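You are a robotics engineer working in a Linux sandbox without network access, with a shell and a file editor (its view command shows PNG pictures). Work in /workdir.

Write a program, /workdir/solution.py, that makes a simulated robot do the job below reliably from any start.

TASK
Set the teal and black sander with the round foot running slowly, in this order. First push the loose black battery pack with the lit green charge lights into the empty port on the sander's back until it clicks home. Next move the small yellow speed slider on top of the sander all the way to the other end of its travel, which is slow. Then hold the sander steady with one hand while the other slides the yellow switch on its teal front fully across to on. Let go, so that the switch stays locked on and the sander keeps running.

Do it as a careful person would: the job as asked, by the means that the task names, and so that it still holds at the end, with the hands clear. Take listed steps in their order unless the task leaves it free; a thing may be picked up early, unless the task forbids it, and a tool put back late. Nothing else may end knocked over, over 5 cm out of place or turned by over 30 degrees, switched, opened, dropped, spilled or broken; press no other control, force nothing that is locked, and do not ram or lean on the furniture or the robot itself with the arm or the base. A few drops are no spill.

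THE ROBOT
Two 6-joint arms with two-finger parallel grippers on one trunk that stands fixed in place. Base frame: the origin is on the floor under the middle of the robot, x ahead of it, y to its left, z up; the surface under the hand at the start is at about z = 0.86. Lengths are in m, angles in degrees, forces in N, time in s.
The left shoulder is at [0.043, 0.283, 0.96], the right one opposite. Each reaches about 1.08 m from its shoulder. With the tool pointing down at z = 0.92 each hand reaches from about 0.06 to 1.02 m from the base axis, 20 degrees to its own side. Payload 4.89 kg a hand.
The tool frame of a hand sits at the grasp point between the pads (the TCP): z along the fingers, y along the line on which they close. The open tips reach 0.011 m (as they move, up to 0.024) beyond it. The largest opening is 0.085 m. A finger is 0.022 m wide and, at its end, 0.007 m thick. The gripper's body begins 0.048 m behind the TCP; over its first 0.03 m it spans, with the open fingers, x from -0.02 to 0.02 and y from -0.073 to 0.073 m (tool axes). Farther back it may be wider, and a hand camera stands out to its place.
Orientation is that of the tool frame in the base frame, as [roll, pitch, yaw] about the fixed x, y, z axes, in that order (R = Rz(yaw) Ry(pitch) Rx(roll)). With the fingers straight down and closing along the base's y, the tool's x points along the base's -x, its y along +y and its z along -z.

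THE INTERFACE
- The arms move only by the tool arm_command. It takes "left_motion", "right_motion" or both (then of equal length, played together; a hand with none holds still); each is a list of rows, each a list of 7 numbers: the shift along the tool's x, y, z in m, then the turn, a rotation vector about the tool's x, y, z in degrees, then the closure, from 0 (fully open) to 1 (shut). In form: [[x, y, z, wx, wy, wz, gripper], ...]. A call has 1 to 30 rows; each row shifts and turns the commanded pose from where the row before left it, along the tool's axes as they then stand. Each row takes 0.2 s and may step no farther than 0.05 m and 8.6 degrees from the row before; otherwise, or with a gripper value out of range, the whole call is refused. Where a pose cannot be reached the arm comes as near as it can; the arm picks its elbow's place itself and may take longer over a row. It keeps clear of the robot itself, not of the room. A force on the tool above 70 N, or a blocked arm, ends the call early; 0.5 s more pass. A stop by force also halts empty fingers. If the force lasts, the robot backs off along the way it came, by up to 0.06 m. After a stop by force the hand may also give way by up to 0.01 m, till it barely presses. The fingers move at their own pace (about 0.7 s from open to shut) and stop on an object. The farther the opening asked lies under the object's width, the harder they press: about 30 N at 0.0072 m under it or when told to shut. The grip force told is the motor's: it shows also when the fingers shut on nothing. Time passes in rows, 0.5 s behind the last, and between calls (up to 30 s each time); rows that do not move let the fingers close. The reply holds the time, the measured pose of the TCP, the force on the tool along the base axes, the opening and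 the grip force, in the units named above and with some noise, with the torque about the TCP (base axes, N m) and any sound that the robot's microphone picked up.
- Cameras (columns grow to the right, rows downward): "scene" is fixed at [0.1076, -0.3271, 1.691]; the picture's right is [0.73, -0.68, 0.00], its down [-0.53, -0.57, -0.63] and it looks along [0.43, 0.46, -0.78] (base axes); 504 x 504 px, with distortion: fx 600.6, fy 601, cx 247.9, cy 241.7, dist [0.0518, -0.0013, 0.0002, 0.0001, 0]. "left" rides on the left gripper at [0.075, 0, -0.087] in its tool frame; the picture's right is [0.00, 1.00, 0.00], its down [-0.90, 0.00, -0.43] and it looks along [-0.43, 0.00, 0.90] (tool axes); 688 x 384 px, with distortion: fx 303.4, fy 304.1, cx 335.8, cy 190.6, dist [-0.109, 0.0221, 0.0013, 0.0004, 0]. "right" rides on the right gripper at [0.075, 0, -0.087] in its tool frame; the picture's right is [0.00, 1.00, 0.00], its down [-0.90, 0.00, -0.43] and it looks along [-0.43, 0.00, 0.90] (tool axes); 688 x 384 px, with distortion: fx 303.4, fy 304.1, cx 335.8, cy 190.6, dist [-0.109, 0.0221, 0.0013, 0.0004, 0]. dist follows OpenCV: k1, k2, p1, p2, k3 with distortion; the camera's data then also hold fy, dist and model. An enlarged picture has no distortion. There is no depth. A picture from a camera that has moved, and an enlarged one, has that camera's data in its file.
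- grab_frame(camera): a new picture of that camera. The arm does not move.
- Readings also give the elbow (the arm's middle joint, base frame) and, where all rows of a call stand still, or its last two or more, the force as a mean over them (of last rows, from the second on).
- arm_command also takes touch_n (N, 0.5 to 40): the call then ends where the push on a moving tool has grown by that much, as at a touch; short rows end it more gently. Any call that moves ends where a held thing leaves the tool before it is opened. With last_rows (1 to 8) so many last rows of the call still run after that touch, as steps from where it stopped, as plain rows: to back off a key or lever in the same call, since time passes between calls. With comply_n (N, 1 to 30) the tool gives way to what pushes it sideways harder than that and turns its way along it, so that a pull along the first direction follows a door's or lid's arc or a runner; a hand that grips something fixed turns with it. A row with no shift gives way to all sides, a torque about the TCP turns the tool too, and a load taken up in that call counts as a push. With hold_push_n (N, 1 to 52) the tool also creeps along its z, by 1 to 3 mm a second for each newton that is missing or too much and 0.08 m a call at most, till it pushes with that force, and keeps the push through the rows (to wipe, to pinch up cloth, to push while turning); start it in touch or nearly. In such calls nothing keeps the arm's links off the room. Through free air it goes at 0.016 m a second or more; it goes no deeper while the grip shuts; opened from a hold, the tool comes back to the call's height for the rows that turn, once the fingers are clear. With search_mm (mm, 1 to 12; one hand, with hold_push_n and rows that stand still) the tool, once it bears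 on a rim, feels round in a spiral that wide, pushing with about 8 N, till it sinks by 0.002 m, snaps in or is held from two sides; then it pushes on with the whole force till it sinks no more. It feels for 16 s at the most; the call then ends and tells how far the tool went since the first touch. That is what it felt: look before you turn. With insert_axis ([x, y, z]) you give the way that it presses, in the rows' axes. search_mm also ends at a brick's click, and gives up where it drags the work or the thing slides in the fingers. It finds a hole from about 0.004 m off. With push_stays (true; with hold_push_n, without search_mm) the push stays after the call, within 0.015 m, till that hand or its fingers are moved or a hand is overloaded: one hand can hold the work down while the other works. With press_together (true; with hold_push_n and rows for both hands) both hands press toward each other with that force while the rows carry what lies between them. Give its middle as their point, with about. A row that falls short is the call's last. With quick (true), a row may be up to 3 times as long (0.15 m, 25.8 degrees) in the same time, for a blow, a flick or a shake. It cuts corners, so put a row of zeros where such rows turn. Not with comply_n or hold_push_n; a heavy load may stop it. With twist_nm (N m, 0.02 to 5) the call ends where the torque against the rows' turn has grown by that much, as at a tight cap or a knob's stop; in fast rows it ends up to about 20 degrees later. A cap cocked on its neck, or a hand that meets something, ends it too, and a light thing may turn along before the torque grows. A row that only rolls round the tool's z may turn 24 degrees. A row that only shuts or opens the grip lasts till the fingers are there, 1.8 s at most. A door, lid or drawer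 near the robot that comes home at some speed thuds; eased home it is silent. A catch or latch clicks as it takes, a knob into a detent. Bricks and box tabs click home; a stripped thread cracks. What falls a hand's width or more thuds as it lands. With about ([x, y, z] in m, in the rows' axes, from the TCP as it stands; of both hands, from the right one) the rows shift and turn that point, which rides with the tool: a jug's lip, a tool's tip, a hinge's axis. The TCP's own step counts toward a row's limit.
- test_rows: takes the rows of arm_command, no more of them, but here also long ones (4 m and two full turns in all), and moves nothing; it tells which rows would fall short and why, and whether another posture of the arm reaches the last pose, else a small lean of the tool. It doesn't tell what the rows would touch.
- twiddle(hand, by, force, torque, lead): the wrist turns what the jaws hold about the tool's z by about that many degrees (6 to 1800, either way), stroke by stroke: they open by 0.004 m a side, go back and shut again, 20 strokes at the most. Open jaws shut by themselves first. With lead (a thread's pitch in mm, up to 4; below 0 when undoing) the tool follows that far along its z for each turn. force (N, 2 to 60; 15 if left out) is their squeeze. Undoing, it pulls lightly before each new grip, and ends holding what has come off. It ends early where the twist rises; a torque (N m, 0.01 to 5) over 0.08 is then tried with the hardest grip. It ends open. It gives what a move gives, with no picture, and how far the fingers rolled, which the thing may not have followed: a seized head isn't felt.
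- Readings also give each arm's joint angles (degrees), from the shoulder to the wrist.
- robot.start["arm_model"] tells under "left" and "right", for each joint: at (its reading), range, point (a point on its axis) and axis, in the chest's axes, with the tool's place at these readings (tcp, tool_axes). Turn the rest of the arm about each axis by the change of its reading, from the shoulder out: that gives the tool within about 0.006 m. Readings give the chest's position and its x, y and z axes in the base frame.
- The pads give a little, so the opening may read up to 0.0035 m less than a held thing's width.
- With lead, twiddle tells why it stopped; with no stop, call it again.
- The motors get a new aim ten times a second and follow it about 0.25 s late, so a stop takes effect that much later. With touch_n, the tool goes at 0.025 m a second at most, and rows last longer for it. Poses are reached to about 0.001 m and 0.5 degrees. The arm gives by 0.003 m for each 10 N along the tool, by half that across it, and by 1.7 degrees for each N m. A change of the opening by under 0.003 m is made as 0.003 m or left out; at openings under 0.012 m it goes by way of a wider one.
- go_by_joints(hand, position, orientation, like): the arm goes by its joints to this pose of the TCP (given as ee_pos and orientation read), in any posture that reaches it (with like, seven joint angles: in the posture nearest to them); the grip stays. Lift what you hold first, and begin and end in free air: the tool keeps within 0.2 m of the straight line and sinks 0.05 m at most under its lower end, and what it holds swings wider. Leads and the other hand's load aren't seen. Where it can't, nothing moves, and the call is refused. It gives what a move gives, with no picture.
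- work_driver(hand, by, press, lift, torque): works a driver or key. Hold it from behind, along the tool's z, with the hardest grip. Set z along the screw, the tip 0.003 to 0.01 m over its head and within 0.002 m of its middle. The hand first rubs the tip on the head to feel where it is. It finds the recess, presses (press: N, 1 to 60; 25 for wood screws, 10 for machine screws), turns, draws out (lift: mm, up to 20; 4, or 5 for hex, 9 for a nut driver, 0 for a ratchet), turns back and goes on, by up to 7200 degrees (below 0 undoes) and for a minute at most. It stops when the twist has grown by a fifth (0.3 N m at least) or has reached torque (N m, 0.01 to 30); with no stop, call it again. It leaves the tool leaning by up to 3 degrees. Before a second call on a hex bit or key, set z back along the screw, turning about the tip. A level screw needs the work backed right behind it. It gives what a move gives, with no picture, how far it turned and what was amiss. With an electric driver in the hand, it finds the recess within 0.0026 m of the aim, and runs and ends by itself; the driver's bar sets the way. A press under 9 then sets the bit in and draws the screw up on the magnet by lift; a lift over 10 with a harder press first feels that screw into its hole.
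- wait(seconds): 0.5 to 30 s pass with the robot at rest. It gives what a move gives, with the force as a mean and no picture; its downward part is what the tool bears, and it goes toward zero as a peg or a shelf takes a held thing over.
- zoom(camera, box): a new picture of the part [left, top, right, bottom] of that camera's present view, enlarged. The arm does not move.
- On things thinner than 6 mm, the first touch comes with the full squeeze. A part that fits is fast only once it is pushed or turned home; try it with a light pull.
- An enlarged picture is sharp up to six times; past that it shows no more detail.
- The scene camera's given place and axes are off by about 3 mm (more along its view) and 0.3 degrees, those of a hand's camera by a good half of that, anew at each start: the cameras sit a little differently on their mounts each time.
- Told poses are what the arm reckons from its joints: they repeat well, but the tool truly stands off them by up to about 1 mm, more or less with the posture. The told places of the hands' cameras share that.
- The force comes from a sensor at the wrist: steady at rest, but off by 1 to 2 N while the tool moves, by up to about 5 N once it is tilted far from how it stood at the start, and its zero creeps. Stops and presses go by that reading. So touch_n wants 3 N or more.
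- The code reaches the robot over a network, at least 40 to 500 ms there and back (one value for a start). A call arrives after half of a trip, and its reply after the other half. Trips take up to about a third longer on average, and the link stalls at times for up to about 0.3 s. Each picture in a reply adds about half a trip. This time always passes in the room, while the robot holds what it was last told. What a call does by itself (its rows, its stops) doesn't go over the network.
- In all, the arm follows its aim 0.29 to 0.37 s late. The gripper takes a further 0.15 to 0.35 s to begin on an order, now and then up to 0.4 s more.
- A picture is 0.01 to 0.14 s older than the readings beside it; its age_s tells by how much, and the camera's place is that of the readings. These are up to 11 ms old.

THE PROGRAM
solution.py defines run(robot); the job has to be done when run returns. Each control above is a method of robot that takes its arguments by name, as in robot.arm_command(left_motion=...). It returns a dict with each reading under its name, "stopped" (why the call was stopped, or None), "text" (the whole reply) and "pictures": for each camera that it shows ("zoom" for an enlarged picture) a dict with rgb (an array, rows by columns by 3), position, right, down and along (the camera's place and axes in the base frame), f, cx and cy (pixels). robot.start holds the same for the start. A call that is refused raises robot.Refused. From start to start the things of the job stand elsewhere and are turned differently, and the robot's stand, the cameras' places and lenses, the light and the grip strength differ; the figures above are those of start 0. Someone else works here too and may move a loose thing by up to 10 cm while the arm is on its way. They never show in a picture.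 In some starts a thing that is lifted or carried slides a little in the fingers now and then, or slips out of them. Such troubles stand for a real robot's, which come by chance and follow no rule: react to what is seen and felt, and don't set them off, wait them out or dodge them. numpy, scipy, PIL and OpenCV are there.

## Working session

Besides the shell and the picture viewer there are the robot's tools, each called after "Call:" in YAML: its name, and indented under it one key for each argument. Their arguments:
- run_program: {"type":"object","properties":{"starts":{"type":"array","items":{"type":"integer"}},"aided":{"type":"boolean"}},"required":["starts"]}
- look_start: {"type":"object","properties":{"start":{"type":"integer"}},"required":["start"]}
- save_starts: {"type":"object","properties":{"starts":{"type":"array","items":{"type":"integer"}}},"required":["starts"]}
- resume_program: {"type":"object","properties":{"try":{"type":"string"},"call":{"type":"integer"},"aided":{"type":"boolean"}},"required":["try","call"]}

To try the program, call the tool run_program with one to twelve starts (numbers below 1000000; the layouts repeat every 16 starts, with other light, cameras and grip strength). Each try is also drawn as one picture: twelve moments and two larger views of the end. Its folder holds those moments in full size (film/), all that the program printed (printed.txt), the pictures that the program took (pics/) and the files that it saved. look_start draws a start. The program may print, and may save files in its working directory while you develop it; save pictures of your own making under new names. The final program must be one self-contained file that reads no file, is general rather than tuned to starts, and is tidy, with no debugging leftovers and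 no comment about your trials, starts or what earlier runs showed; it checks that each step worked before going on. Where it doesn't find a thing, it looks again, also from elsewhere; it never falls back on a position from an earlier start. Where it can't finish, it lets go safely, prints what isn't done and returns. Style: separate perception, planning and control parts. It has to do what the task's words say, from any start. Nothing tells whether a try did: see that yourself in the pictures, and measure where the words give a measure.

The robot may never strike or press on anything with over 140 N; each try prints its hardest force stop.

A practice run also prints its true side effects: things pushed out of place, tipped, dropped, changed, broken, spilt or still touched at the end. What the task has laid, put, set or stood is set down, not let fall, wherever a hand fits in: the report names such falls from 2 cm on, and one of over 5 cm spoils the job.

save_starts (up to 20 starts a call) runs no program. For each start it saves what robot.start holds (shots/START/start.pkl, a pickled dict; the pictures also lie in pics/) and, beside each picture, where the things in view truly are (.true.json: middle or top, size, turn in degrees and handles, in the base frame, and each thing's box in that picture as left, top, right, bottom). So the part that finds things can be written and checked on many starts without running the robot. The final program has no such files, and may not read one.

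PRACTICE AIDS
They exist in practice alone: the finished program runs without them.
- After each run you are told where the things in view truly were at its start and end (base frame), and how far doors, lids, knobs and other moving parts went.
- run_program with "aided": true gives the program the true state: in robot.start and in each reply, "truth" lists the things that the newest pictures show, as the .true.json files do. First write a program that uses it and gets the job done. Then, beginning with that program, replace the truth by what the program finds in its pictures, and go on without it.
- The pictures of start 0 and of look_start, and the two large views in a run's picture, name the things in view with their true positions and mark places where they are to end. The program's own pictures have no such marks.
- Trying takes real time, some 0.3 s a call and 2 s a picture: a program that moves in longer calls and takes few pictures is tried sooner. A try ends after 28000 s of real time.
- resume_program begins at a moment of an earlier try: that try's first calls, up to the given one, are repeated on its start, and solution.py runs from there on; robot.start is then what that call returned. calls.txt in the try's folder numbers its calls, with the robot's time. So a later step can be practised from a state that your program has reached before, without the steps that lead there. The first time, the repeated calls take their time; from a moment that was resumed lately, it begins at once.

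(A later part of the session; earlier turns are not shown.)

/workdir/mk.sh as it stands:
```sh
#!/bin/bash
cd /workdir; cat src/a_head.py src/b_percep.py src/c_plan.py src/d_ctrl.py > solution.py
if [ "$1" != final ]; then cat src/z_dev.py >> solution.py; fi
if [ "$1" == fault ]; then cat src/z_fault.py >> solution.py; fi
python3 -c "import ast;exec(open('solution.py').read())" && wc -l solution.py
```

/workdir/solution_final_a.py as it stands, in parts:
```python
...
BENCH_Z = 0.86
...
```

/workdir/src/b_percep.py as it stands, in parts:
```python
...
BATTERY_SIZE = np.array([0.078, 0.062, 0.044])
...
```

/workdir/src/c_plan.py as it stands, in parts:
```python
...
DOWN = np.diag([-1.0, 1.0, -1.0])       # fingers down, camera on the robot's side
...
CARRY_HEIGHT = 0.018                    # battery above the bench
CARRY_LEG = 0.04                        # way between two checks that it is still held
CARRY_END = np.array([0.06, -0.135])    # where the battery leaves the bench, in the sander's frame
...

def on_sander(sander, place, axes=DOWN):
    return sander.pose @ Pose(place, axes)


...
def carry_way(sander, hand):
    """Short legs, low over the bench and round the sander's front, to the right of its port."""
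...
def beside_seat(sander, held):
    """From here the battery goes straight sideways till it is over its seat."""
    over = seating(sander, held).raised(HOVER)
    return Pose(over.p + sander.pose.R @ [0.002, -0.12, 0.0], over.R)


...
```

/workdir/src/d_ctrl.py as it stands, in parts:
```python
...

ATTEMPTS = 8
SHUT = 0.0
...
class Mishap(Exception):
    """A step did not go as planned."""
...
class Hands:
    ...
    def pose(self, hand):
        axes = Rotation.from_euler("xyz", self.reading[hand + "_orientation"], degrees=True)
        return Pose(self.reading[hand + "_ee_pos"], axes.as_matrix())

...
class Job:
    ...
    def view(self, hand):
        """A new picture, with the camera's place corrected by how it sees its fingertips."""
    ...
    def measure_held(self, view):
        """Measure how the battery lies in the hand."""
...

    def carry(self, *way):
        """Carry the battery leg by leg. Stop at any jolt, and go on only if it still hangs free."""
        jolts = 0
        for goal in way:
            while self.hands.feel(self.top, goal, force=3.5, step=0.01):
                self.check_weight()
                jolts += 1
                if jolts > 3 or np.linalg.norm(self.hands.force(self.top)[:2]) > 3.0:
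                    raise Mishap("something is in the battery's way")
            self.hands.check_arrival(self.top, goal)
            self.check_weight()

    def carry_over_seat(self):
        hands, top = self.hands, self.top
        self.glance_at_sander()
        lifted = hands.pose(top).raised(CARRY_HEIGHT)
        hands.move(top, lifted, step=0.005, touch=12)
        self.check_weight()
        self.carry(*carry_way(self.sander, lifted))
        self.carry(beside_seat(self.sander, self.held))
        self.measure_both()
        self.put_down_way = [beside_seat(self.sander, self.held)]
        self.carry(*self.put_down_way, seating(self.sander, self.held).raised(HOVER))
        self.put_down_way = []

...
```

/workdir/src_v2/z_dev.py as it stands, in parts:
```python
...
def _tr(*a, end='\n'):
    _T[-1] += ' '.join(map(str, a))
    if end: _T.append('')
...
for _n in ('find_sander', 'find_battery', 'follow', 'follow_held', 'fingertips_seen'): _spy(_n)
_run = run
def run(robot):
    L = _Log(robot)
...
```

View /workdir/v/a.png

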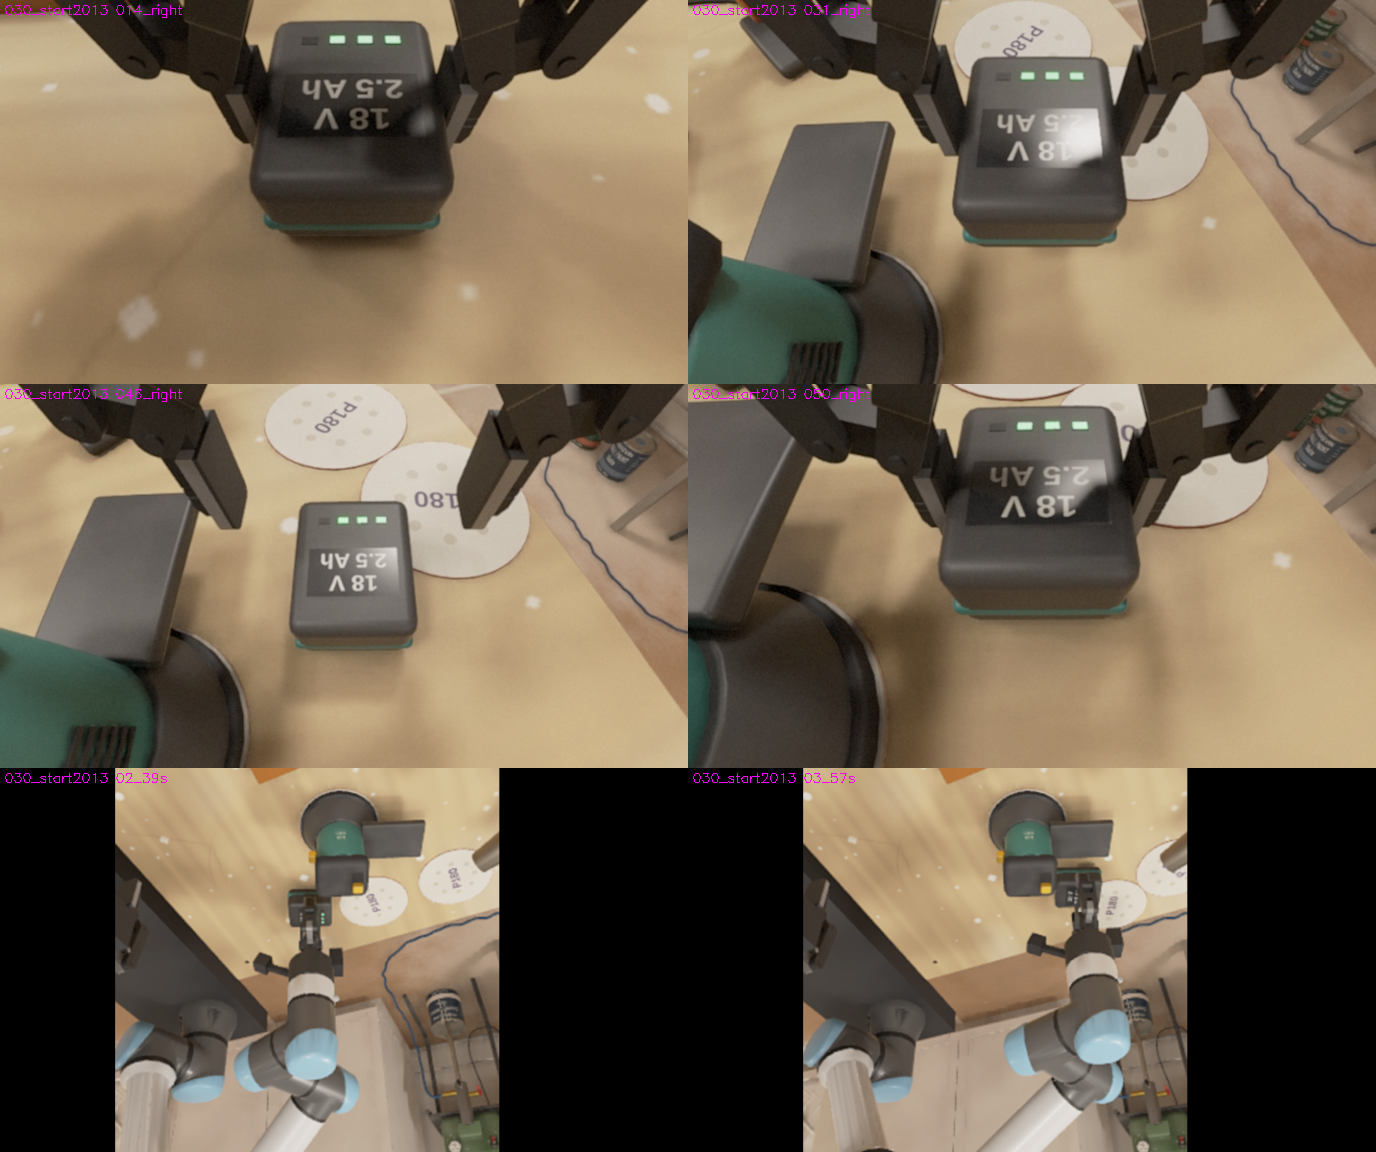

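```bash
cd /workdir; cat src/a_head.py; cat src/b_percep.py
```

```text
"""Set the sander running slowly: seat its battery, set the speed slider, switch it on.

Perception fits models of the sander and the battery to their outlines in the hand cameras'
pictures, planning turns the fitted poses into hand poses, and control carries the steps out
and checks each one by sound, force and sight.
"""
import itertools
import math
from dataclasses import dataclass, field, replace

import cv2
import numpy as np
from scipy.spatial import ConvexHull
from scipy.spatial.transform import Rotation

HANDS = ("left", "right")
BENCH_Z = 0.86
FULL_OPENING = 0.085


# ======================================================================================
# Geometry
# ======================================================================================

def turn(axis, degrees):
    return Rotation.from_euler(axis, degrees, degrees=True).as_matrix()


class Pose:
    """A rigid frame, given by its origin p and its axes R."""

    def __init__(self, p, R=np.eye(3)):
        self.p, self.R = np.array(p, float), np.array(R, float)

    def __matmul__(self, other):
        return Pose(self.at(other.p), self.R @ other.R)

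    def at(self, points):
        return self.p + np.asarray(points) @ self.R.T

    def local(self, points):
        return (np.asarray(points) - self.p) @ self.R

    def inverse(self):
        return Pose(-self.p @ self.R, self.R.T)

    def shifted(self, x=0.0, y=0.0, z=0.0):
        """The frame moved along its own axes."""
        return Pose(self.at([x, y, z]), self.R)

    def raised(self, height):
        return Pose(self.p + [0.0, 0.0, height], self.R)

    def gap(self, other):
        """Distance in m and angle in degrees to another frame."""
        angle = Rotation.from_matrix(self.R.T @ other.R).magnitude()
        return float(np.linalg.norm(other.p - self.p)), math.degrees(angle)

    @property
    def yaw(self):
        return math.degrees(math.atan2(self.R[1, 0], self.R[0, 0]))


# ======================================================================================
# Perception: models
# ======================================================================================

class Solid:
    """A convex part of one colour. A knob moves along its thing's y axis."""

    def __init__(self, colour, points, knob=None):
        hull = ConvexHull(points)
        self.colour, self.knob = colour, knob
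        self.corners = points[hull.vertices]
        self.core = 0.8 * self.corners + 0.2 * self.corners.mean(axis=0)
        self.planes = np.unique(hull.equations.round(6), axis=0)

    def reach_of(self, origin, rays):
        """How far each ray runs before it enters the solid; infinite where it misses."""
        slope = rays @ self.planes[:, :3].T
        slope[np.abs(slope) < 1e-9] = 1e-9
        runs = -(self.planes[:, :3] @ origin + self.planes[:, 3]) / slope
        enter = np.where(slope < 0, runs, -np.inf).max(axis=1)
        leave = np.where(slope > 0, runs, np.inf).min(axis=1)
        return np.where((enter < leave) & (leave > 0), enter, np.inf)


def box(centre, size, radius=0.0):
    """Corner points of a box whose edges are rounded by the radius."""
    ways = np.array(list(itertools.product((0.0, 0.5, 1.0), repeat=3))[1:])
    ways /= np.linalg.norm(ways, axis=1, keepdims=True)
    octant = np.array(size) / 2 - radius + radius * ways
    return np.vstack([octant * signs for signs in itertools.product((-1, 1), repeat=3)]) + centre


def round_part(*rings):
    """Corner points of an upright body of revolution, from (radius, height) pairs."""
    angles = np.linspace(0, 2 * np.pi, 40, endpoint=False)
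    return np.vstack([np.c_[r * np.cos(angles), r * np.sin(angles), np.full(40, z)]
                      for r, z in rings])


# The sander's frame: origin on the bench under the foot, x towards its back, z up.
SLIDER, SWITCH = 0, 1
KNOB_PLACES = np.array([[0.0221, 0.0, 0.1424], [-0.0425, 0.0, 0.0868]])
KNOB_WIDTH = 0.014
KNOB_TRAVEL = 0.014
CAP_CENTRE = np.array([0.0, 0.0, 0.1236])
CAP_SIZE = np.array([0.078, 0.070, 0.0244])
SEAT = Pose([0.085, 0.0, 0.074])
SANDER = [
    Solid("black", round_part((0.0611, 0.0022), (0.0611, 0.0116))),
    Solid("black", round_part((0.0603, 0.012), (0.0376, 0.0452))),
    Solid("teal", round_part((0.0356, 0.044), (0.0356, 0.116))),
    Solid("black", box(CAP_CENTRE, CAP_SIZE, 0.012)),
    Solid("black", box([0.0803, 0.0, 0.0459], [0.0935, 0.0633, 0.0113], 0.0023)),
    Solid("yellow", box(KNOB_PLACES[SLIDER], [0.015, KNOB_WIDTH, 0.011], 0.0031), SLIDER),
    Solid("yellow", box(KNOB_PLACES[SWITCH], [0.011, KNOB_WIDTH, 0.0155], 0.0035), SWITCH),
]

# The battery's frame: origin in its middle, x towards the lights, z up.
BATTERY_SIZE = np.array([0.078, 0.062, 0.044])
LIGHTS = np.array([[0.0222, y, 0.0223] for y in (-0.015, -0.005, 0.005)])
BATTERY = [
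    Solid("black", box([0.0, 0.0, 0.0], BATTERY_SIZE, 0.0075)),
    Solid("teal", box([0.0, 0.0, -0.007], [0.079, 0.0636, 0.0066], 0.0032)),
    *[Solid("green", box(light, [0.0032, 0.0052, 0.0006])) for light in LIGHTS],
]


def fingertip(side):
    """The pad of a wide-open finger in the tool's frame, and the link behind it."""
    face = box([0.0, 0.0, -0.0188], [0.022, 0.011, 0.06], 0.005)[:, ::2]
    pad = [(x, side * y, max(z, -0.0261)) for x, z in face for y in (0.0427, 0.0492)]
    return [Solid("black", np.array(pad)),
            Solid("hidden", box([0.0, side * 0.053, -0.018], [0.017, 0.008, 0.054])),
            Solid("hidden", box([0.0, side * 0.058, -0.045], [0.038, 0.030, 0.030]))]


FINGERTIPS = fingertip(-1) + fingertip(1)


@dataclass
class Thing:
    """A model at a pose, with its knobs' places and how well the pictures bear it out."""
    solids: list
    pose: Pose
    knobs: np.ndarray = field(default_factory=lambda: np.zeros(2))
    support: float = 0.0
    knobs_seen: tuple = (False, False)

    def parts(self):
        return [(solid, self.pose if solid.knob is None
                 else self.pose.shifted(y=self.knobs[solid.knob])) for solid in self.solids]


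def gripper_at(pose, opening):
    """The parts of a gripper that may hide something."""
    tip = 0.026 - 0.013 * (opening / FULL_OPENING) ** 2
    shapes = [np.vstack([box([0.0, 0.0, -0.064], [0.028, 0.08, 0.032]),
                         box([0.0, 0.0, -0.19], [0.076, 0.08, 0.20])])]
    for side in (-1, 1):
        pad = box([0.0, side * (opening / 2 + 0.0075), tip - 0.021], [0.024, 0.016, 0.040])
        joint = box([0.0, side * (opening / 2 + 0.018), tip - 0.050], [0.038, 0.030, 0.022])
        root = box([0.0, side * 0.042, -0.080], [0.040, 0.066, 0.030])
        shapes += [pad, np.vstack([joint, root])]
    return Thing([Solid("hidden", shape) for shape in shapes], pose)


# ======================================================================================
# Perception: pictures and outline fitting
# ======================================================================================

# Weights on red, green and blue whose sum rises from the first colour to the second.
CONTRASTS = {
    ("black", "bench"): (1.0, 0.0, -0.5), ("teal", "bench"): (1.0, 0.0, -0.5),
    ("black", "teal"): (-1.5, 1.5, 0.0), ("black", "green"): (0.0, 0.6, 0.0),
    ("black", "yellow"): (0.7, 0.0, -0.7), ("teal", "yellow"): (0.7, 0.0, -0.7),
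    ("yellow", "bench"): (-0.4, 0.0, 1.0),
}
CONTRASTS.update({(b, a): tuple(-w for w in weights) for (a, b), weights in CONTRASTS.items()})


class View:
    """A picture with its camera, and the things that are known to stand in it."""

    def __init__(self, picture, known=()):
        rgb = np.asarray(picture["rgb"], np.float32)
        self.rgb = rgb / max(float(np.percentile(rgb[..., 0], 80)), 30.0)
        axes = np.array([picture["right"], picture["down"], picture["along"]], float).T
        self.camera = Pose(picture["position"], axes)
        self.focal = np.array([picture["f"], picture.get("fy", picture["f"])], float)
        self.centre = np.array([picture["cx"], picture["cy"]], float)
        self.lens = np.array(picture.get("dist", np.zeros(5)), float)
        self.size = np.array(rgb.shape[1::-1])
        self.known = list(known)

    def pixels(self, points):
        seen = self.camera.local(points)
        depth = np.maximum(seen[..., 2], 1e-3)
        x, y = np.clip(seen[..., 0] / depth, -2, 2), np.clip(seen[..., 1] / depth, -2, 2)
        k1, k2, p1, p2, k3 = self.lens
        r = x * x + y * y
        gain = 1 + r * (k1 + r * (k2 + r * k3))
        bent = np.stack([x * gain + 2 * p1 * x * y + p2 * (r + 2 * x * x),
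                         y * gain + 2 * p2 * x * y + p1 * (r + 2 * y * y)], axis=-1)
        return bent * self.focal + self.centre

    def rays(self, pixels):
        flat = ((np.asarray(pixels, float) - self.centre) / self.focal).reshape(-1, 1, 2)
        flat = cv2.undistortPoints(flat, np.eye(3), self.lens).reshape(-1, 2)
        return np.c_[flat, np.ones(len(flat))] @ self.camera.R.T

    def on_level(self, pixel, height):
        ray = self.rays(pixel)[0]
        return self.camera.p + ray * (height - self.camera.p[2]) / min(ray[2], -1e-3)

    def holds(self, pixels, margin=4):
        return np.all((pixels > margin) & (pixels < self.size - 1 - margin), axis=-1)

    def colours(self, pixels):
        return cv2.remap(self.rgb, pixels.astype(np.float32), None, cv2.INTER_LINEAR,
                         borderMode=cv2.BORDER_REPLICATE)

    def nearest_part(self, parts, pixels):
        """For each pixel the number of the part that it shows, or -1."""
        rays = self.rays(pixels)
        runs = np.array([solid.reach_of(pose.local(self.camera.p), rays @ pose.R)
                         for solid, pose in parts])
        return np.where(np.isfinite(runs.min(axis=0)), runs.argmin(axis=0), -1)


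def outline(view, corners):
    """Evenly spaced points on a convex part's outline, and the outward normals in the picture."""
    seen = view.camera.local(corners)
    seen = seen[seen[:, 2] > 0.008]
    if len(seen) < 4:
        return np.zeros((0, 3)), np.zeros((0, 2))
    flat = np.c_[seen[:, :2], np.ones(len(seen))] / seen[:, 2:]
    ring = cv2.convexHull(flat[:, :2].astype(np.float32) * 1000, returnPoints=False).ravel()
    ring = flat[np.r_[ring, ring[0]]]
    run = np.r_[0, np.cumsum(np.linalg.norm(np.diff(ring[:, :2], axis=0), axis=1))]
    length = run[-1] * view.focal[0]
    count = int(np.clip(length / 4, 12, 2.5 * length ** 0.5 + 60))
    stations = np.linspace(0, run[-1], count, endpoint=False)

    def points_at(places):
        x, y, nearness = (np.interp(places, run, column, period=run[-1]) for column in ring.T)
        return view.camera.at(np.c_[x, y, np.ones(len(x))] / nearness[:, None])

    half_pixel = 0.5 / view.focal[0]
    ahead, behind = (view.pixels(points_at(stations + way * half_pixel)) for way in (1, -1))
    along = ahead - behind
    normals = np.c_[along[:, 1], -along[:, 0]]
    return points_at(stations), normals / (np.linalg.norm(normals, axis=1, keepdims=True) + 1e-9)


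def visible_edges(view, thing):
    """The outline points that should show as an edge: points, normals, contrasts and knobs."""
    own = thing.parts()
    parts = own + [part for other in view.known if other.solids is not thing.solids
                   for part in other.parts()]
    outlines = [outline(view, pose.at(solid.corners)) for solid, pose in own]
    owner = np.concatenate([np.full(len(points), n) for n, (points, _) in enumerate(outlines)])
    points, normals = (np.vstack(column) for column in zip(*outlines))
    pixels = view.pixels(points)
    keep = view.holds(pixels)
    owner, points, normals, pixels = owner[keep], points[keep], normals[keep], pixels[keep]
    if not len(points):
        return points, normals, np.zeros((0, 3)), owner
    inside = view.nearest_part(parts, pixels - 0.7 * normals)
    outside = view.nearest_part(parts, pixels + 2.5 * normals)
    colours = [solid.colour for solid, _ in parts] + ["bench"]
    contrasts = np.array([CONTRASTS.get((colours[a], colours[b]), (0, 0, 0))
                          for a, b in zip(inside, outside)])
    keep = (inside == owner) & contrasts.any(axis=1)
    knobs = np.array([-1 if solid.knob is None else solid.knob for solid, _ in own])[owner]
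    return points[keep], normals[keep], contrasts[keep], knobs[keep]


def measure_edges(view, thing, reach):
    """Look for each expected edge within about `reach` metres of it.

    Gives how each edge would move with the thing's eight freedoms, how far off it was found
    (both in pixels), whether it is a clear edge, and the knob that it belongs to.
    """
    points, normals, contrasts, knobs = visible_edges(view, thing)
    if not len(points):
        return np.zeros((0, 8)), np.zeros(0), np.zeros(0, bool), knobs
    pixels = view.pixels(points)
    window = np.clip(reach * view.focal[0] / view.camera.local(points)[:, 2], 2.0, 30.0)
    offsets = np.arange(-44.0, 45.0)
    samples = view.colours(pixels[:, None] + offsets[:, None] * normals[:, None])
    profile = np.einsum("nkc,nc->nk", samples, contrasts)
    rise = cv2.filter2D(profile, -1, np.array([[-0.5, -1.0, 0.0, 1.0, 0.5]]) / 1.5)
    peaks = (rise[:, 1:-1] >= rise[:, :-2]) & (rise[:, 1:-1] > rise[:, 2:])
    merit = rise[:, 1:-1] * peaks * np.exp(-0.5 * (offsets[1:-1] / window[:, None]) ** 2)
    best, rows = merit.argmax(axis=1) + 1, np.arange(len(points))
    before, peak, after = (rise[rows, best + k] for k in (-1, 0, 1))
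    gaps = offsets[best] + 0.5 * (before - after) / np.minimum(before - 2 * peak + after, -1e-6)
    clear = (peak > 0.06) & (np.abs(gaps) < 2.5 * window)

    axes = thing.pose.R.T
    motions = [np.tile(axis, (len(points), 1)) for axis in axes]
    motions += [np.cross(axis, points - thing.pose.p) for axis in axes]
    motions += [np.outer(knobs == knob, axes[1]) for knob in (SLIDER, SWITCH)]
    rates = [((view.pixels(points + 1e-5 * motion) - pixels) * normals).sum(axis=1) / 1e-5
             for motion in motions]
    return np.array(rates).T, gaps, clear, knobs


def fit(thing, views, spread, reaches):
    """Move the thing till its outline lies on the pictures' edges.

    `spread` tells how far each freedom (shifts and turns in the thing's own axes, then the two
    knobs) is likely to be off; zero keeps it fixed.
    """
    stiffness = 1 / np.maximum(np.array(spread, float), 1e-7) ** 2
    moved = np.zeros(8)
    for reach in reaches:
        measured = [measure_edges(view, thing, reach) for view in views]
        rates, gaps, clear, knobs = (np.concatenate(column) for column in zip(*measured))
        if clear.sum() < 20:
            return replace(thing, support=0.0, knobs_seen=(False, False))
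        step = np.zeros(8)
        for round_number in range(8):
            misses = gaps - rates @ step
            scale = max(1.0, 2.5 * np.median(np.abs(misses[clear]))) * max(1, 3 - round_number)
            weights = clear / (1 + (misses / scale) ** 2) ** 2 / scale ** 2 / 4
            step = np.linalg.solve((rates.T * weights) @ rates + np.diag(stiffness),
                                   (rates.T * weights) @ gaps - stiffness * moved)
        moved += step
        change = Pose(step[:3], Rotation.from_rotvec(step[3:6]).as_matrix())
        thing = replace(thing, pose=thing.pose @ change, knobs=thing.knobs + step[6:])
    tolerance = np.maximum(1.5, 0.0007 * np.linalg.norm(rates[:, :3], axis=1))
    matched = clear & (np.abs(gaps - rates @ step) < tolerance)
    sideways = np.abs(rates[:, 6:]) > 0.5 * np.linalg.norm(rates[:, :3], axis=1, keepdims=True)
    knobs_seen = tuple(bool(matched[edges].sum() >= max(3, 0.5 * edges.sum()))
                       for edges in sideways.T)
    return replace(thing, support=float(matched.sum() / (len(matched) + 10)), knobs_seen=knobs_seen)


# ======================================================================================
# Perception: finding and following the things
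# ======================================================================================

GOOD_SUPPORT = 0.5                      # share of the outline that confirms a known thing
SURE_SUPPORT = 0.62                     # and the share that identifies a thing searched for
WORK_AREA = np.array([[0.15, -0.40], [0.90, 0.40]])
ON_BENCH = (0.02, 0.02, 0.005, 0.0, 0.0, 0.3)
LOOSE = (0.005, 0.005, 0.003, 0.0, 0.0, 0.1, 0.005, 0.005)
GRIPPED = (0.0003, 0.003, 0.003, 0.0, 0.0, 0.001, 0.005, 0.005)
REACHES = (0.016, 0.012, 0.008, 0.005, 0.003, 0.002, 0.001, 0.001)


def blobs(view, mask, height, smallest, largest):
    """Where on a level the mask's patches lie, if their area (m²) fits and they are in reach."""
    count, _, stats, centres = cv2.connectedComponentsWithStats(mask.astype(np.uint8))
    places = []
    for area, centre in zip(stats[1:count, cv2.CC_STAT_AREA], centres[1:count]):
        place = view.on_level(centre, height)
        area = area * (view.camera.local(place)[2] / view.focal[0]) ** 2
        in_reach = np.all((WORK_AREA[0] < place[:2]) & (place[:2] < WORK_AREA[1]))
        if smallest < area < largest and in_reach:
            places.append(place)
    return places


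def is_yellow(rgb):
    red, green, blue = np.moveaxis(rgb, -1, 0)
    return (red > 0.15) & (green > 0.48 * red) & (blue < 0.52 * green)


def is_lit_green(rgb):
    red, green, blue = np.moveaxis(rgb, -1, 0)
    return (green > 0.7) & (green > red + 0.05) & (green > blue + 0.05)


def turned_about(spot, solids, landmark, step):
    """A model with its landmark on the spot, turned every way in steps of so many degrees."""
    return [Thing(solids, Pose(spot, turn("z", yaw)).shifted(*-landmark))
            for yaw in range(0, 360, step)]


def likeliest(view, guesses, count):
    """The guesses, all of one model, that cover the most of what is darker than the bench."""
    body = np.vstack([solid.core for solid in guesses[0].solids if solid.colour == "black"])
    pixels = view.pixels(np.array([guess.pose.at(body) for guess in guesses]))
    dark = view.colours(pixels) @ CONTRASTS["black", "bench"] < 0.3
    shares = (dark & view.holds(pixels)).mean(axis=1)
    return [guesses[n] for n in np.argsort(-shares)[:count]]


def best_fit(guesses, views, spread):
    fits = [fit(guess, views, spread, REACHES) for guess in guesses]
    fits = [fit(thing, views, spread, REACHES[2:]) for thing in fits if thing.support > 0.35]
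    return max((thing for thing in fits if thing.support >= SURE_SUPPORT),
               key=lambda thing: thing.support, default=None)


def find_sander(view):
    """Try every yellow spot as the speed slider, with the sander turned every way."""
    guesses = []
    for spot in blobs(view, is_yellow(view.rgb), BENCH_Z + KNOB_PLACES[SLIDER][2], 5e-5, 8e-4):
        guesses += likeliest(view, turned_about(spot, SANDER, KNOB_PLACES[SLIDER], 10), 4)
    return best_fit(guesses, [view], ON_BENCH + (0.007, 0.007))


def find_battery(view, sander):
    """Try every lit green spot as a charge light: on the port if in line with it, else lower."""
    lit = cv2.dilate(is_lit_green(view.rgb).astype(np.uint8), np.ones((5, 5)))
    port = sander.pose.at(SEAT.p)
    guesses = []
    for spot in blobs(view, lit, BENCH_Z + BATTERY_SIZE[2], 5e-6, 1e-3):
        higher = view.on_level(view.pixels(spot), port[2] + LIGHTS[1][2])
        if np.linalg.norm((higher - port)[:2]) < 0.05:
            spot = higher
        guesses += likeliest(view, turned_about(spot, BATTERY, LIGHTS[1], 15), 3)
    return best_fit(guesses, [view], ON_BENCH + (0.0, 0.0))


def with_knobs_placed(sander, view):
    """Put each knob where, along its slot, it covers the most yellow."""
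    knobs = sander.knobs.copy()
    places = np.linspace(-KNOB_TRAVEL / 2, KNOB_TRAVEL / 2, 8)
    for solid in sander.solids:
        if solid.knob is not None:
            cores = np.array([sander.pose.shifted(y=y).at(solid.core) for y in places])
            pixels = view.pixels(cores)
            shares = (is_yellow(view.colours(pixels)) & view.holds(pixels)).mean(axis=1)
            if shares.max() > 0.5:
                knobs[solid.knob] = places[shares > shares.max() - 0.02].mean()
    return replace(sander, knobs=knobs)


def follow(thing, views, spread=LOOSE):
    """Measure anew a standing thing that is about where it was; None if it is not there."""
    thing = with_knobs_placed(fit(thing, views, spread, REACHES[2:6]), views[-1])
    thing = fit(thing, views, spread, REACHES[4:])
    return thing if thing.support >= GOOD_SUPPORT else None


def fingertips_seen(view, tool):
    """Where the camera sees its own open fingertips. How far that is off is its mount's error."""
    return fit(Thing(FINGERTIPS, tool), [view], (0.003, 0.003, 0.003, 0, 0, 0, 0, 0), REACHES[3:])


def follow_held(battery, view):
    """Measure the battery between the pads, where it can slide and pitch."""
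    battery = fit(battery, [view], (0.005, 0.003, 0.005, 0.003, 0.1, 0.01, 0.0, 0.0), REACHES[2:])
    return battery if battery.support >= GOOD_SUPPORT else None
```

```bash
cd /workdir; cat src/z_fault.py; cat dev/setf.py; cat dev/sum.sh; cat dev/slips.py
```

```text
# ---- fault injection ----
import os, json
def _scenario(robot):
    key = json.load(open('/workdir/dev/faults.json'))
    T = {t['name']: t for t in robot.start['truth']}
    c = T['sander']['centre']
    for k, v in key.items():
        if np.hypot(c[0] - v['at'][0], c[1] - v['at'][1]) < 0.0015: return v['do']
    return ['none']
_SC = [None]
def _drop(job):
    job.hands.set_opening(job.top, 0.069); job.hands.set_opening(job.top, SHUT)
    _SC[0] = ['done']
_carry = Job.carry
def _carry2(self, *way):
    if _SC[0][0] == 'drop' and self.put_down_way:
        _carry(self, Pose(way[-1].p + self.sander.pose.R @ [0, -_SC[0][1], 0], way[-1].R)); _drop(self)
    _carry(self, *way)
Job.carry = _carry2
_press = Job.press_home
def _press2(self):
    if _SC[0][0] == 'hoverdrop': _drop(self)
    if _SC[0][0] == 'tips':
        _SC[0] = ['done']
        self.measure_both(); seat = seating(self.sander, self.held)
        self.hands.place(self.top, seat.raised(0.006), touch=6); self.hands.feel(self.top, seat.raised(-0.012), force=5)
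        return True
    r = _press(self)
    if _SC[0][0] == 'afterlatch':
        _SC[0] = ['done']; raise Mishap('injected')
    return r
Job.press_home = _press2
_choose = Job.choose_roles
def _choose2(self):
    _choose(self)
    sc = _SC[0]
    if sc[0] in ('battery', 'sander'):
        _SC[0] = ['done']; h, top = self.hands, self.top
        back = h.pose(top); old = (self.sander, self.battery)
        if sc[0] == 'battery':
            self.pick_battery(); z = 0.005
        else:
            self.take_hold(top, top_hold, 0.07); z = 0.006
        a = h.pose(top); b = Pose(a.p + [sc[1], sc[2], 0], turn('z', sc[3]) @ a.R)
        h.move(top, a.raised(z), b.raised(z), b, step=0.01); h.set_opening(top, FULL_OPENING); self.held = None
        h.move(top, b.raised(0.15), back); self.sander, self.battery = old
        _tr('### moved', sc)
Job.choose_roles = _choose2
_run2 = run
def run(robot):
    _SC[0] = _scenario(robot); print('scenario', _SC[0]); _run2(robot)
import json,sys
AT={0:(0.583,-0.009),1:(0.634,0.039),2:(0.649,0.029),3:(0.64,-0.011),4:(0.695,-0.009),5:(0.639,0.067),6:(0.631,0.001),7:(0.588,-0.065),8:(0.586,-0.019),9:(0.598,0.076),10:(0.642,-0.016),11:(0.696,-0.011),12:(0.603,0.0),14:(0.653,0.0)}
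S=eval(sys.argv[1])
json.dump({k:{'at':AT[k],'do':v} for k,v in S.items()},open('/workdir/dev/faults.json','w'))
#!/bin/bash
# short view of a trace
sed -e 's/  TRUE.*sander \[/ S[/; s/  */ /g' $1/trace.txt | cut -c1-${2:-190}
import sys,glob,re,pickle,numpy as np
for r in sys.argv[1:]:
  for d in sorted(glob.glob(f'/workdir/runs/{r}_start*')):
    L=open(d+'/trace.txt').read().splitlines()
    out=[];z=None;t0=None;t=None;p=None
    for l in L:
        m=re.match(r'\s*(\d+)\s+([\d.]+) (\S+)\s+([lr]) \[([^\]]*)\] \[[^\]]*\] F\[([^\]]*)\] o([\d.]+)(.*)',l)
        if m:
            t=float(m[2]); 
            if any(k in m[3] for k in('pick_battery','carry','press_home')): p=eval(m[5]); 
            if m[3].endswith('carry_over_seat/move'): t0=t; out.append(f'| lift@{t:.0f}')
            if 'carry' in m[3] and 'stopped' in m[8]: out.append(f'JOLT t+{t-t0:.0f} F{m[6]} p{np.round(p,3).tolist()}')
        m=re.match(r'\s+follow_held B \[([^\]]*)\] yaw \S+ tilt \[([^\]]*)\]',l)
        if m:
            b=eval(m[1]); out.append(f'{(p[2]-b[2])*1e3:.0f}({abs(eval(m[2])[0]):.0f}°)')
        if l.startswith('### While'): out.append(f'MISHAP t+{t-(t0 or 0):.0f} '+l.split(': ',1)[1][:30])
    print(d.split('/')[-1],' '.join(out))
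```

```bash
cd /workdir; rm -rf src_v3; cp -r src src_v3
python3 - <<'E'
import re
p='src/c_plan.py'; s=open(p).read()
s=s.replace('''CARRY_LEG = 0.04 ''','''LEAST_CLEARANCE = 0.006                 # keeps the battery off what lies flat on the bench
CARRY_LEG = 0.04 ''')
s=s.replace('''def on_sander(sander, place, axes=DOWN):''','''def clearance(battery_pose):
    """How far the battery's lowest corner is above the bench."""
    return battery_pose.p[2] - np.abs(battery_pose.R[2]) @ BATTERY_SIZE / 2 - BENCH_Z


def on_sander(sander, place, axes=DOWN):''')
open(p,'w').write(s)
p='src/d_ctrl.py'; s=open(p).read()
s=s.replace('''    def carry(self, *way):
''','''    def check_clearance(self):
        """A battery that has slid down between the fingers still hangs, but sweeps the bench."""
        self.measure_held(self.view(self.top))
        if clearance(self.hands.pose(self.top) @ self.held) < LEAST_CLEARANCE:
            raise Mishap("the battery has slid down in the hand")

    def carry(self, *way):
''')
s=s.replace('''        self.carry(*carry_way(self.sander, lifted))
        self.carry(beside_seat(self.sander, self.held))
''','''        for goal in carry_way(self.sander, lifted):
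            self.check_clearance()
            self.carry(goal)
        self.check_clearance()
        self.carry(beside_seat(self.sander, self.held))
''')
s=s.replace("ATTEMPTS = 8","ATTEMPTS = 10")
open(p,'w').write(s)
p='src/z_dev.py'; s=open(p).read()
if 'clearance' not in s:
    s=s.replace("_run = run\n","""_clearance = clearance
def clearance(pose):
    c = _clearance(pose); _tr(f'        clearance {c*1e3:.1f}'); return c
_run = run
""")
open(p,'w').write(s)
E
diff -r src src_v3; ./mk.sh
```

```text
diff -r src/c_plan.py src_v3/c_plan.py
15d14
< LEAST_CLEARANCE = 0.006                 # keeps the battery off what lies flat on the bench
43,47d41
< 
< 
< def clearance(battery_pose):
<     """How far the battery's lowest corner is above the bench."""
<     return battery_pose.p[2] - np.abs(battery_pose.R[2]) @ BATTERY_SIZE / 2 - BENCH_Z
diff -r src/d_ctrl.py src_v3/d_ctrl.py
5c5
< ATTEMPTS = 10
---
> ATTEMPTS = 8
294,299d293
<     def check_clearance(self):
<         """A battery that has slid down between the fingers still hangs, but sweeps the bench."""
<         self.measure_held(self.view(self.top))
<         if clearance(self.hands.pose(self.top) @ self.held) < LEAST_CLEARANCE:
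<             raise Mishap("the battery has slid down in the hand")
< 
318,321c312
<         for goal in carry_way(self.sander, lifted):
<             self.check_clearance()
<             self.carry(goal)
<         self.check_clearance()
---
>         self.carry(*carry_way(self.sander, lifted))
diff -r src/z_dev.py src_v3/z_dev.py
47,49d46
< _clearance = clearance
< def clearance(pose):
<     c = _clearance(pose); _tr(f'        clearance {c*1e3:.1f}'); return c
1127 solution.py
```

Call:
run_program:
  starts: [2013,101,2001,2002,2005,130405]
  aided: true

```text
start 2013: the program ran to its end; ended at 156 s after 90 calls; force stops 0; side effects: none; picture: runs/031_start2013/film.png
truly, at the start (base frame, m): sander middle [0.634, 0.036, 0.929], turned -111.0 degrees; sander speed slider middle [0.621, 0.034, 1.002], slid to 0.014 (shut 0.0, open 0.014); sander switch middle [0.566, 0.07, 0.947], slid to 0.0 (shut 0.0, open 0.014); new sanding disc middle [0.6, -0.14, 0.861], turned 90.0 degrees; varnished door middle [0.675, 0.385, 0.869], turned 90.0 degrees; battery pack middle [0.4, 0.05, 0.882], turned 90.0 degrees; new sanding disc middle [0.75, -0.14, 0.861], turned 90.0 degrees; used sanding disc middle [0.603, 0.048, 0.861], turned 69.0 degrees
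truly, at the end (base frame, m): sander middle [0.634, 0.036, 0.929], turned -110.0 degrees; sander speed slider middle [0.626, 0.046, 1.002], slid to 0.0 (shut 0.0, open 0.014); sander switch middle [0.561, 0.056, 0.947], slid to 0.014 (shut 0.0, open 0.014); varnished door middle [0.675, 0.385, 0.869], turned 90.0 degrees; new sanding disc middle [0.6, -0.14, 0.861], turned 90.0 degrees; used sanding disc middle [0.603, 0.048, 0.861], turned 70.0 degrees; battery pack middle [0.682, 0.018, 0.934], turned 70.0 degrees
truly, parts that move: sander speed slider slides from 0 (shut) to 14 (open) mm: 14 at the start, -0 to 14 on the way, 0 at the end; sander switch slides from 0 (shut) to 14 (open) mm: 0 at the start, 0 to 14 on the way, 14 at the end; heat gun switch slides from 0 (shut) to 24 (open) mm: 0 at the start, 0 to 0 on the way, 0 at the end
The sander runs slowly.

start 101: the program ran to its end; ended at 204 s after 99 calls; force stops 0; side effects: none; picture: runs/031_start101/film.png
truly, at the start (base frame, m): sander middle [0.639, 0.067, 0.929], turned -70.0 degrees; sander speed slider middle [0.631, 0.056, 1.002], slid to 0.014 (shut 0.0, open 0.014); sander switch middle [0.566, 0.047, 0.947], slid to 0.0 (shut 0.0, open 0.014); varnished door middle [0.675, 0.385, 0.869], turned 90.0 degrees; new sanding disc middle [0.6, -0.14, 0.861], turned 90.0 degrees; used sanding disc middle [0.608, 0.055, 0.861], turned 110.0 degrees; new sanding disc middle [0.75, -0.14, 0.861], turned 90.0 degrees; battery pack middle [0.4, 0.05, 0.882], turned 90.0 degrees
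truly, at the end (base frame, m): sander middle [0.639, 0.067, 0.929], turned -69.0 degrees; sander speed slider middle [0.626, 0.069, 1.002], slid to 0.0 (shut 0.0, open 0.014); sander switch middle [0.571, 0.033, 0.947], slid to 0.014 (shut 0.0, open 0.014); varnished door middle [0.675, 0.385, 0.869], turned 90.0 degrees; new sanding disc middle [0.6, -0.14, 0.861], turned 90.0 degrees; battery pack middle [0.687, 0.085, 0.934], turned 111.0 degrees; used sanding disc middle [0.608, 0.055, 0.861], turned 111.0 degrees
truly, parts that move: sander speed slider slides from 0 (shut) to 14 (open) mm: 14 at the start, -0 to 14 on the way, 0 at the end; sander switch slides from 0 (shut) to 14 (open) mm: 0 at the start, 0 to 14 on the way, 14 at the end
The sander runs slowly.

start 2001: the program ran to its end; ended at 169 s after 91 calls; force stops 0; side effects: none; picture: runs/031_start2001/film.png
truly, at the start (base frame, m): sander middle [0.634, 0.039, 0.929], turned -110.0 degrees; sander speed slider middle [0.621, 0.037, 1.002], slid to 0.014 (shut 0.0, open 0.014); sander switch middle [0.566, 0.072, 0.947], slid to 0.0 (shut 0.0, open 0.014); new sanding disc middle [0.6, -0.14, 0.861], turned 90.0 degrees; battery pack middle [0.4, 0.05, 0.882], turned 90.0 degrees; used sanding disc middle [0.603, 0.051, 0.861], turned 70.0 degrees; new sanding disc middle [0.75, -0.14, 0.861], turned 90.0 degrees
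truly, at the end (base frame, m): sander middle [0.634, 0.039, 0.929], turned -110.0 degrees; sander speed slider middle [0.626, 0.05, 1.002], slid to 0.0 (shut 0.0, open 0.014); sander switch middle [0.56, 0.058, 0.947], slid to 0.014 (shut 0.0, open 0.014); varnished door middle [0.675, 0.385, 0.869], turned 90.0 degrees; new sanding disc middle [0.6, -0.14, 0.861], turned 90.0 degrees; used sanding disc middle [0.603, 0.051, 0.861], turned 70.0 degrees; battery pack middle [0.683, 0.022, 0.934], turned 70.0 degrees
truly, parts that move: sander speed slider slides from 0 (shut) to 14 (open) mm: 14 at the start, -0 to 14 on the way, 0 at the end; sander switch slides from 0 (shut) to 14 (open) mm: 0 at the start, 0 to 14 on the way, 14 at the end; heat gun switch slides from 0 (shut) to 24 (open) mm: 0 at the start, 0 to 0 on the way, 0 at the end
The sander runs slowly.

start 2002: the program ran to its end; ended at 263 s after 124 calls; force stops 0; side effects: none; picture: runs/031_start2002/film.png
truly, at the start (base frame, m): sander middle [0.649, 0.029, 0.929], turned -101.0 degrees; sander speed slider middle [0.637, 0.024, 1.002], slid to 0.014 (shut 0.0, open 0.014); sander switch middle [0.577, 0.05, 0.947], slid to 0.0 (shut 0.0, open 0.014); battery pack middle [0.4, 0.0, 0.882], turned 90.0 degrees; varnished door middle [0.675, 0.335, 0.869], turned 90.0 degrees; new sanding disc middle [0.6, -0.19, 0.861], turned 90.0 degrees; used sanding disc middle [0.617, 0.035, 0.861], turned 79.0 degrees
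truly, at the end (base frame, m): sander middle [0.649, 0.029, 0.929], turned -100.0 degrees; sander speed slider middle [0.64, 0.037, 1.002], slid to 0.0 (shut 0.0, open 0.014); sander switch middle [0.574, 0.035, 0.947], slid to 0.014 (shut 0.0, open 0.014); new sanding disc middle [0.6, -0.19, 0.861], turned 90.0 degrees; varnished door middle [0.675, 0.335, 0.869], turned 90.0 degrees
truly, parts that move: sander speed slider slides from 0 (shut) to 14 (open) mm: 14 at the start, -0 to 14 on the way, 0 at the end; sander switch slides from 0 (shut) to 14 (open) mm: 0 at the start, 0 to 14 on the way, 14 at the end; heat gun switch slides from 0 (shut) to 24 (open) mm: 0 at the start, 0 to 0 on the way, 0 at the end
While pushing the battery home: the battery does not hang free in the hand
While pushing the battery home: the battery does not hang free in the hand
The sander runs slowly.

start 2005: the program ran to its end; ended at 238 s after 118 calls; force stops 0; side effects: none; picture: runs/031_start2005/film.png
truly, at the start (base frame, m): sander middle [0.639, 0.067, 0.929], turned -70.0 degrees; sander speed slider middle [0.631, 0.056, 1.002], slid to 0.014 (shut 0.0, open 0.014); sander switch middle [0.566, 0.047, 0.947], slid to 0.0 (shut 0.0, open 0.014); new sanding disc middle [0.6, -0.14, 0.861], turned 90.0 degrees; new sanding disc middle [0.75, -0.14, 0.861], turned 90.0 degrees; battery pack middle [0.4, 0.05, 0.882], turned 90.0 degrees; used sanding disc middle [0.608, 0.055, 0.861], turned 110.0 degrees
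truly, at the end (base frame, m): sander middle [0.639, 0.066, 0.929], turned -69.0 degrees; sander speed slider middle [0.626, 0.069, 1.002], slid to 0.0 (shut 0.0, open 0.014); sander switch middle [0.571, 0.033, 0.947], slid to 0.014 (shut 0.0, open 0.014); varnished door middle [0.675, 0.385, 0.869], turned 90.0 degrees; new sanding disc middle [0.6, -0.14, 0.861], turned 90.0 degrees; battery pack middle [0.688, 0.085, 0.934], turned 111.0 degrees; used sanding disc middle [0.608, 0.055, 0.861], turned 111.0 degrees
truly, parts that move: sander speed slider slides from 0 (shut) to 14 (open) mm: 14 at the start, -0 to 14 on the way, 0 at the end; sander switch slides from 0 (shut) to 14 (open) mm: 0 at the start, 0 to 14 on the way, 14 at the end
While pushing the battery home: the battery has slid down in the hand
The sander runs slowly.

start 130405: the program ran to its end; ended at 182 s after 102 calls; force stops 0; side effects: none; picture: runs/031_start130405/film.png
truly, at the start (base frame, m): sander middle [0.639, 0.067, 0.929], turned -70.0 degrees; sander speed slider middle [0.631, 0.056, 1.002], slid to 0.014 (shut 0.0, open 0.014); sander switch middle [0.566, 0.047, 0.947], slid to 0.0 (shut 0.0, open 0.014); battery pack middle [0.4, 0.05, 0.882], turned 90.0 degrees; new sanding disc middle [0.6, -0.14, 0.861], turned 90.0 degrees; used sanding disc middle [0.608, 0.055, 0.861], turned 110.0 degrees; varnished door middle [0.675, 0.385, 0.869], turned 90.0 degrees; new sanding disc middle [0.75, -0.14, 0.861], turned 90.0 degrees
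truly, at the end (base frame, m): sander middle [0.639, 0.066, 0.929], turned -69.0 degrees; sander speed slider middle [0.626, 0.069, 1.002], slid to 0.0 (shut 0.0, open 0.014); sander switch middle [0.571, 0.033, 0.947], slid to 0.014 (shut 0.0, open 0.014); varnished door middle [0.675, 0.385, 0.869], turned 90.0 degrees; new sanding disc middle [0.6, -0.14, 0.861], turned 90.0 degrees; battery pack middle [0.688, 0.085, 0.934], turned 111.0 degrees; used sanding disc middle [0.608, 0.054, 0.861], turned 111.0 degrees
truly, parts that move: sander speed slider slides from 0 (shut) to 14 (open) mm: 14 at the start, -0 to 14 on the way, 0 at the end; sander switch slides from 0 (shut) to 14 (open) mm: 0 at the start, 0 to 14 on the way, 14 at the end
The sander runs slowly.
```

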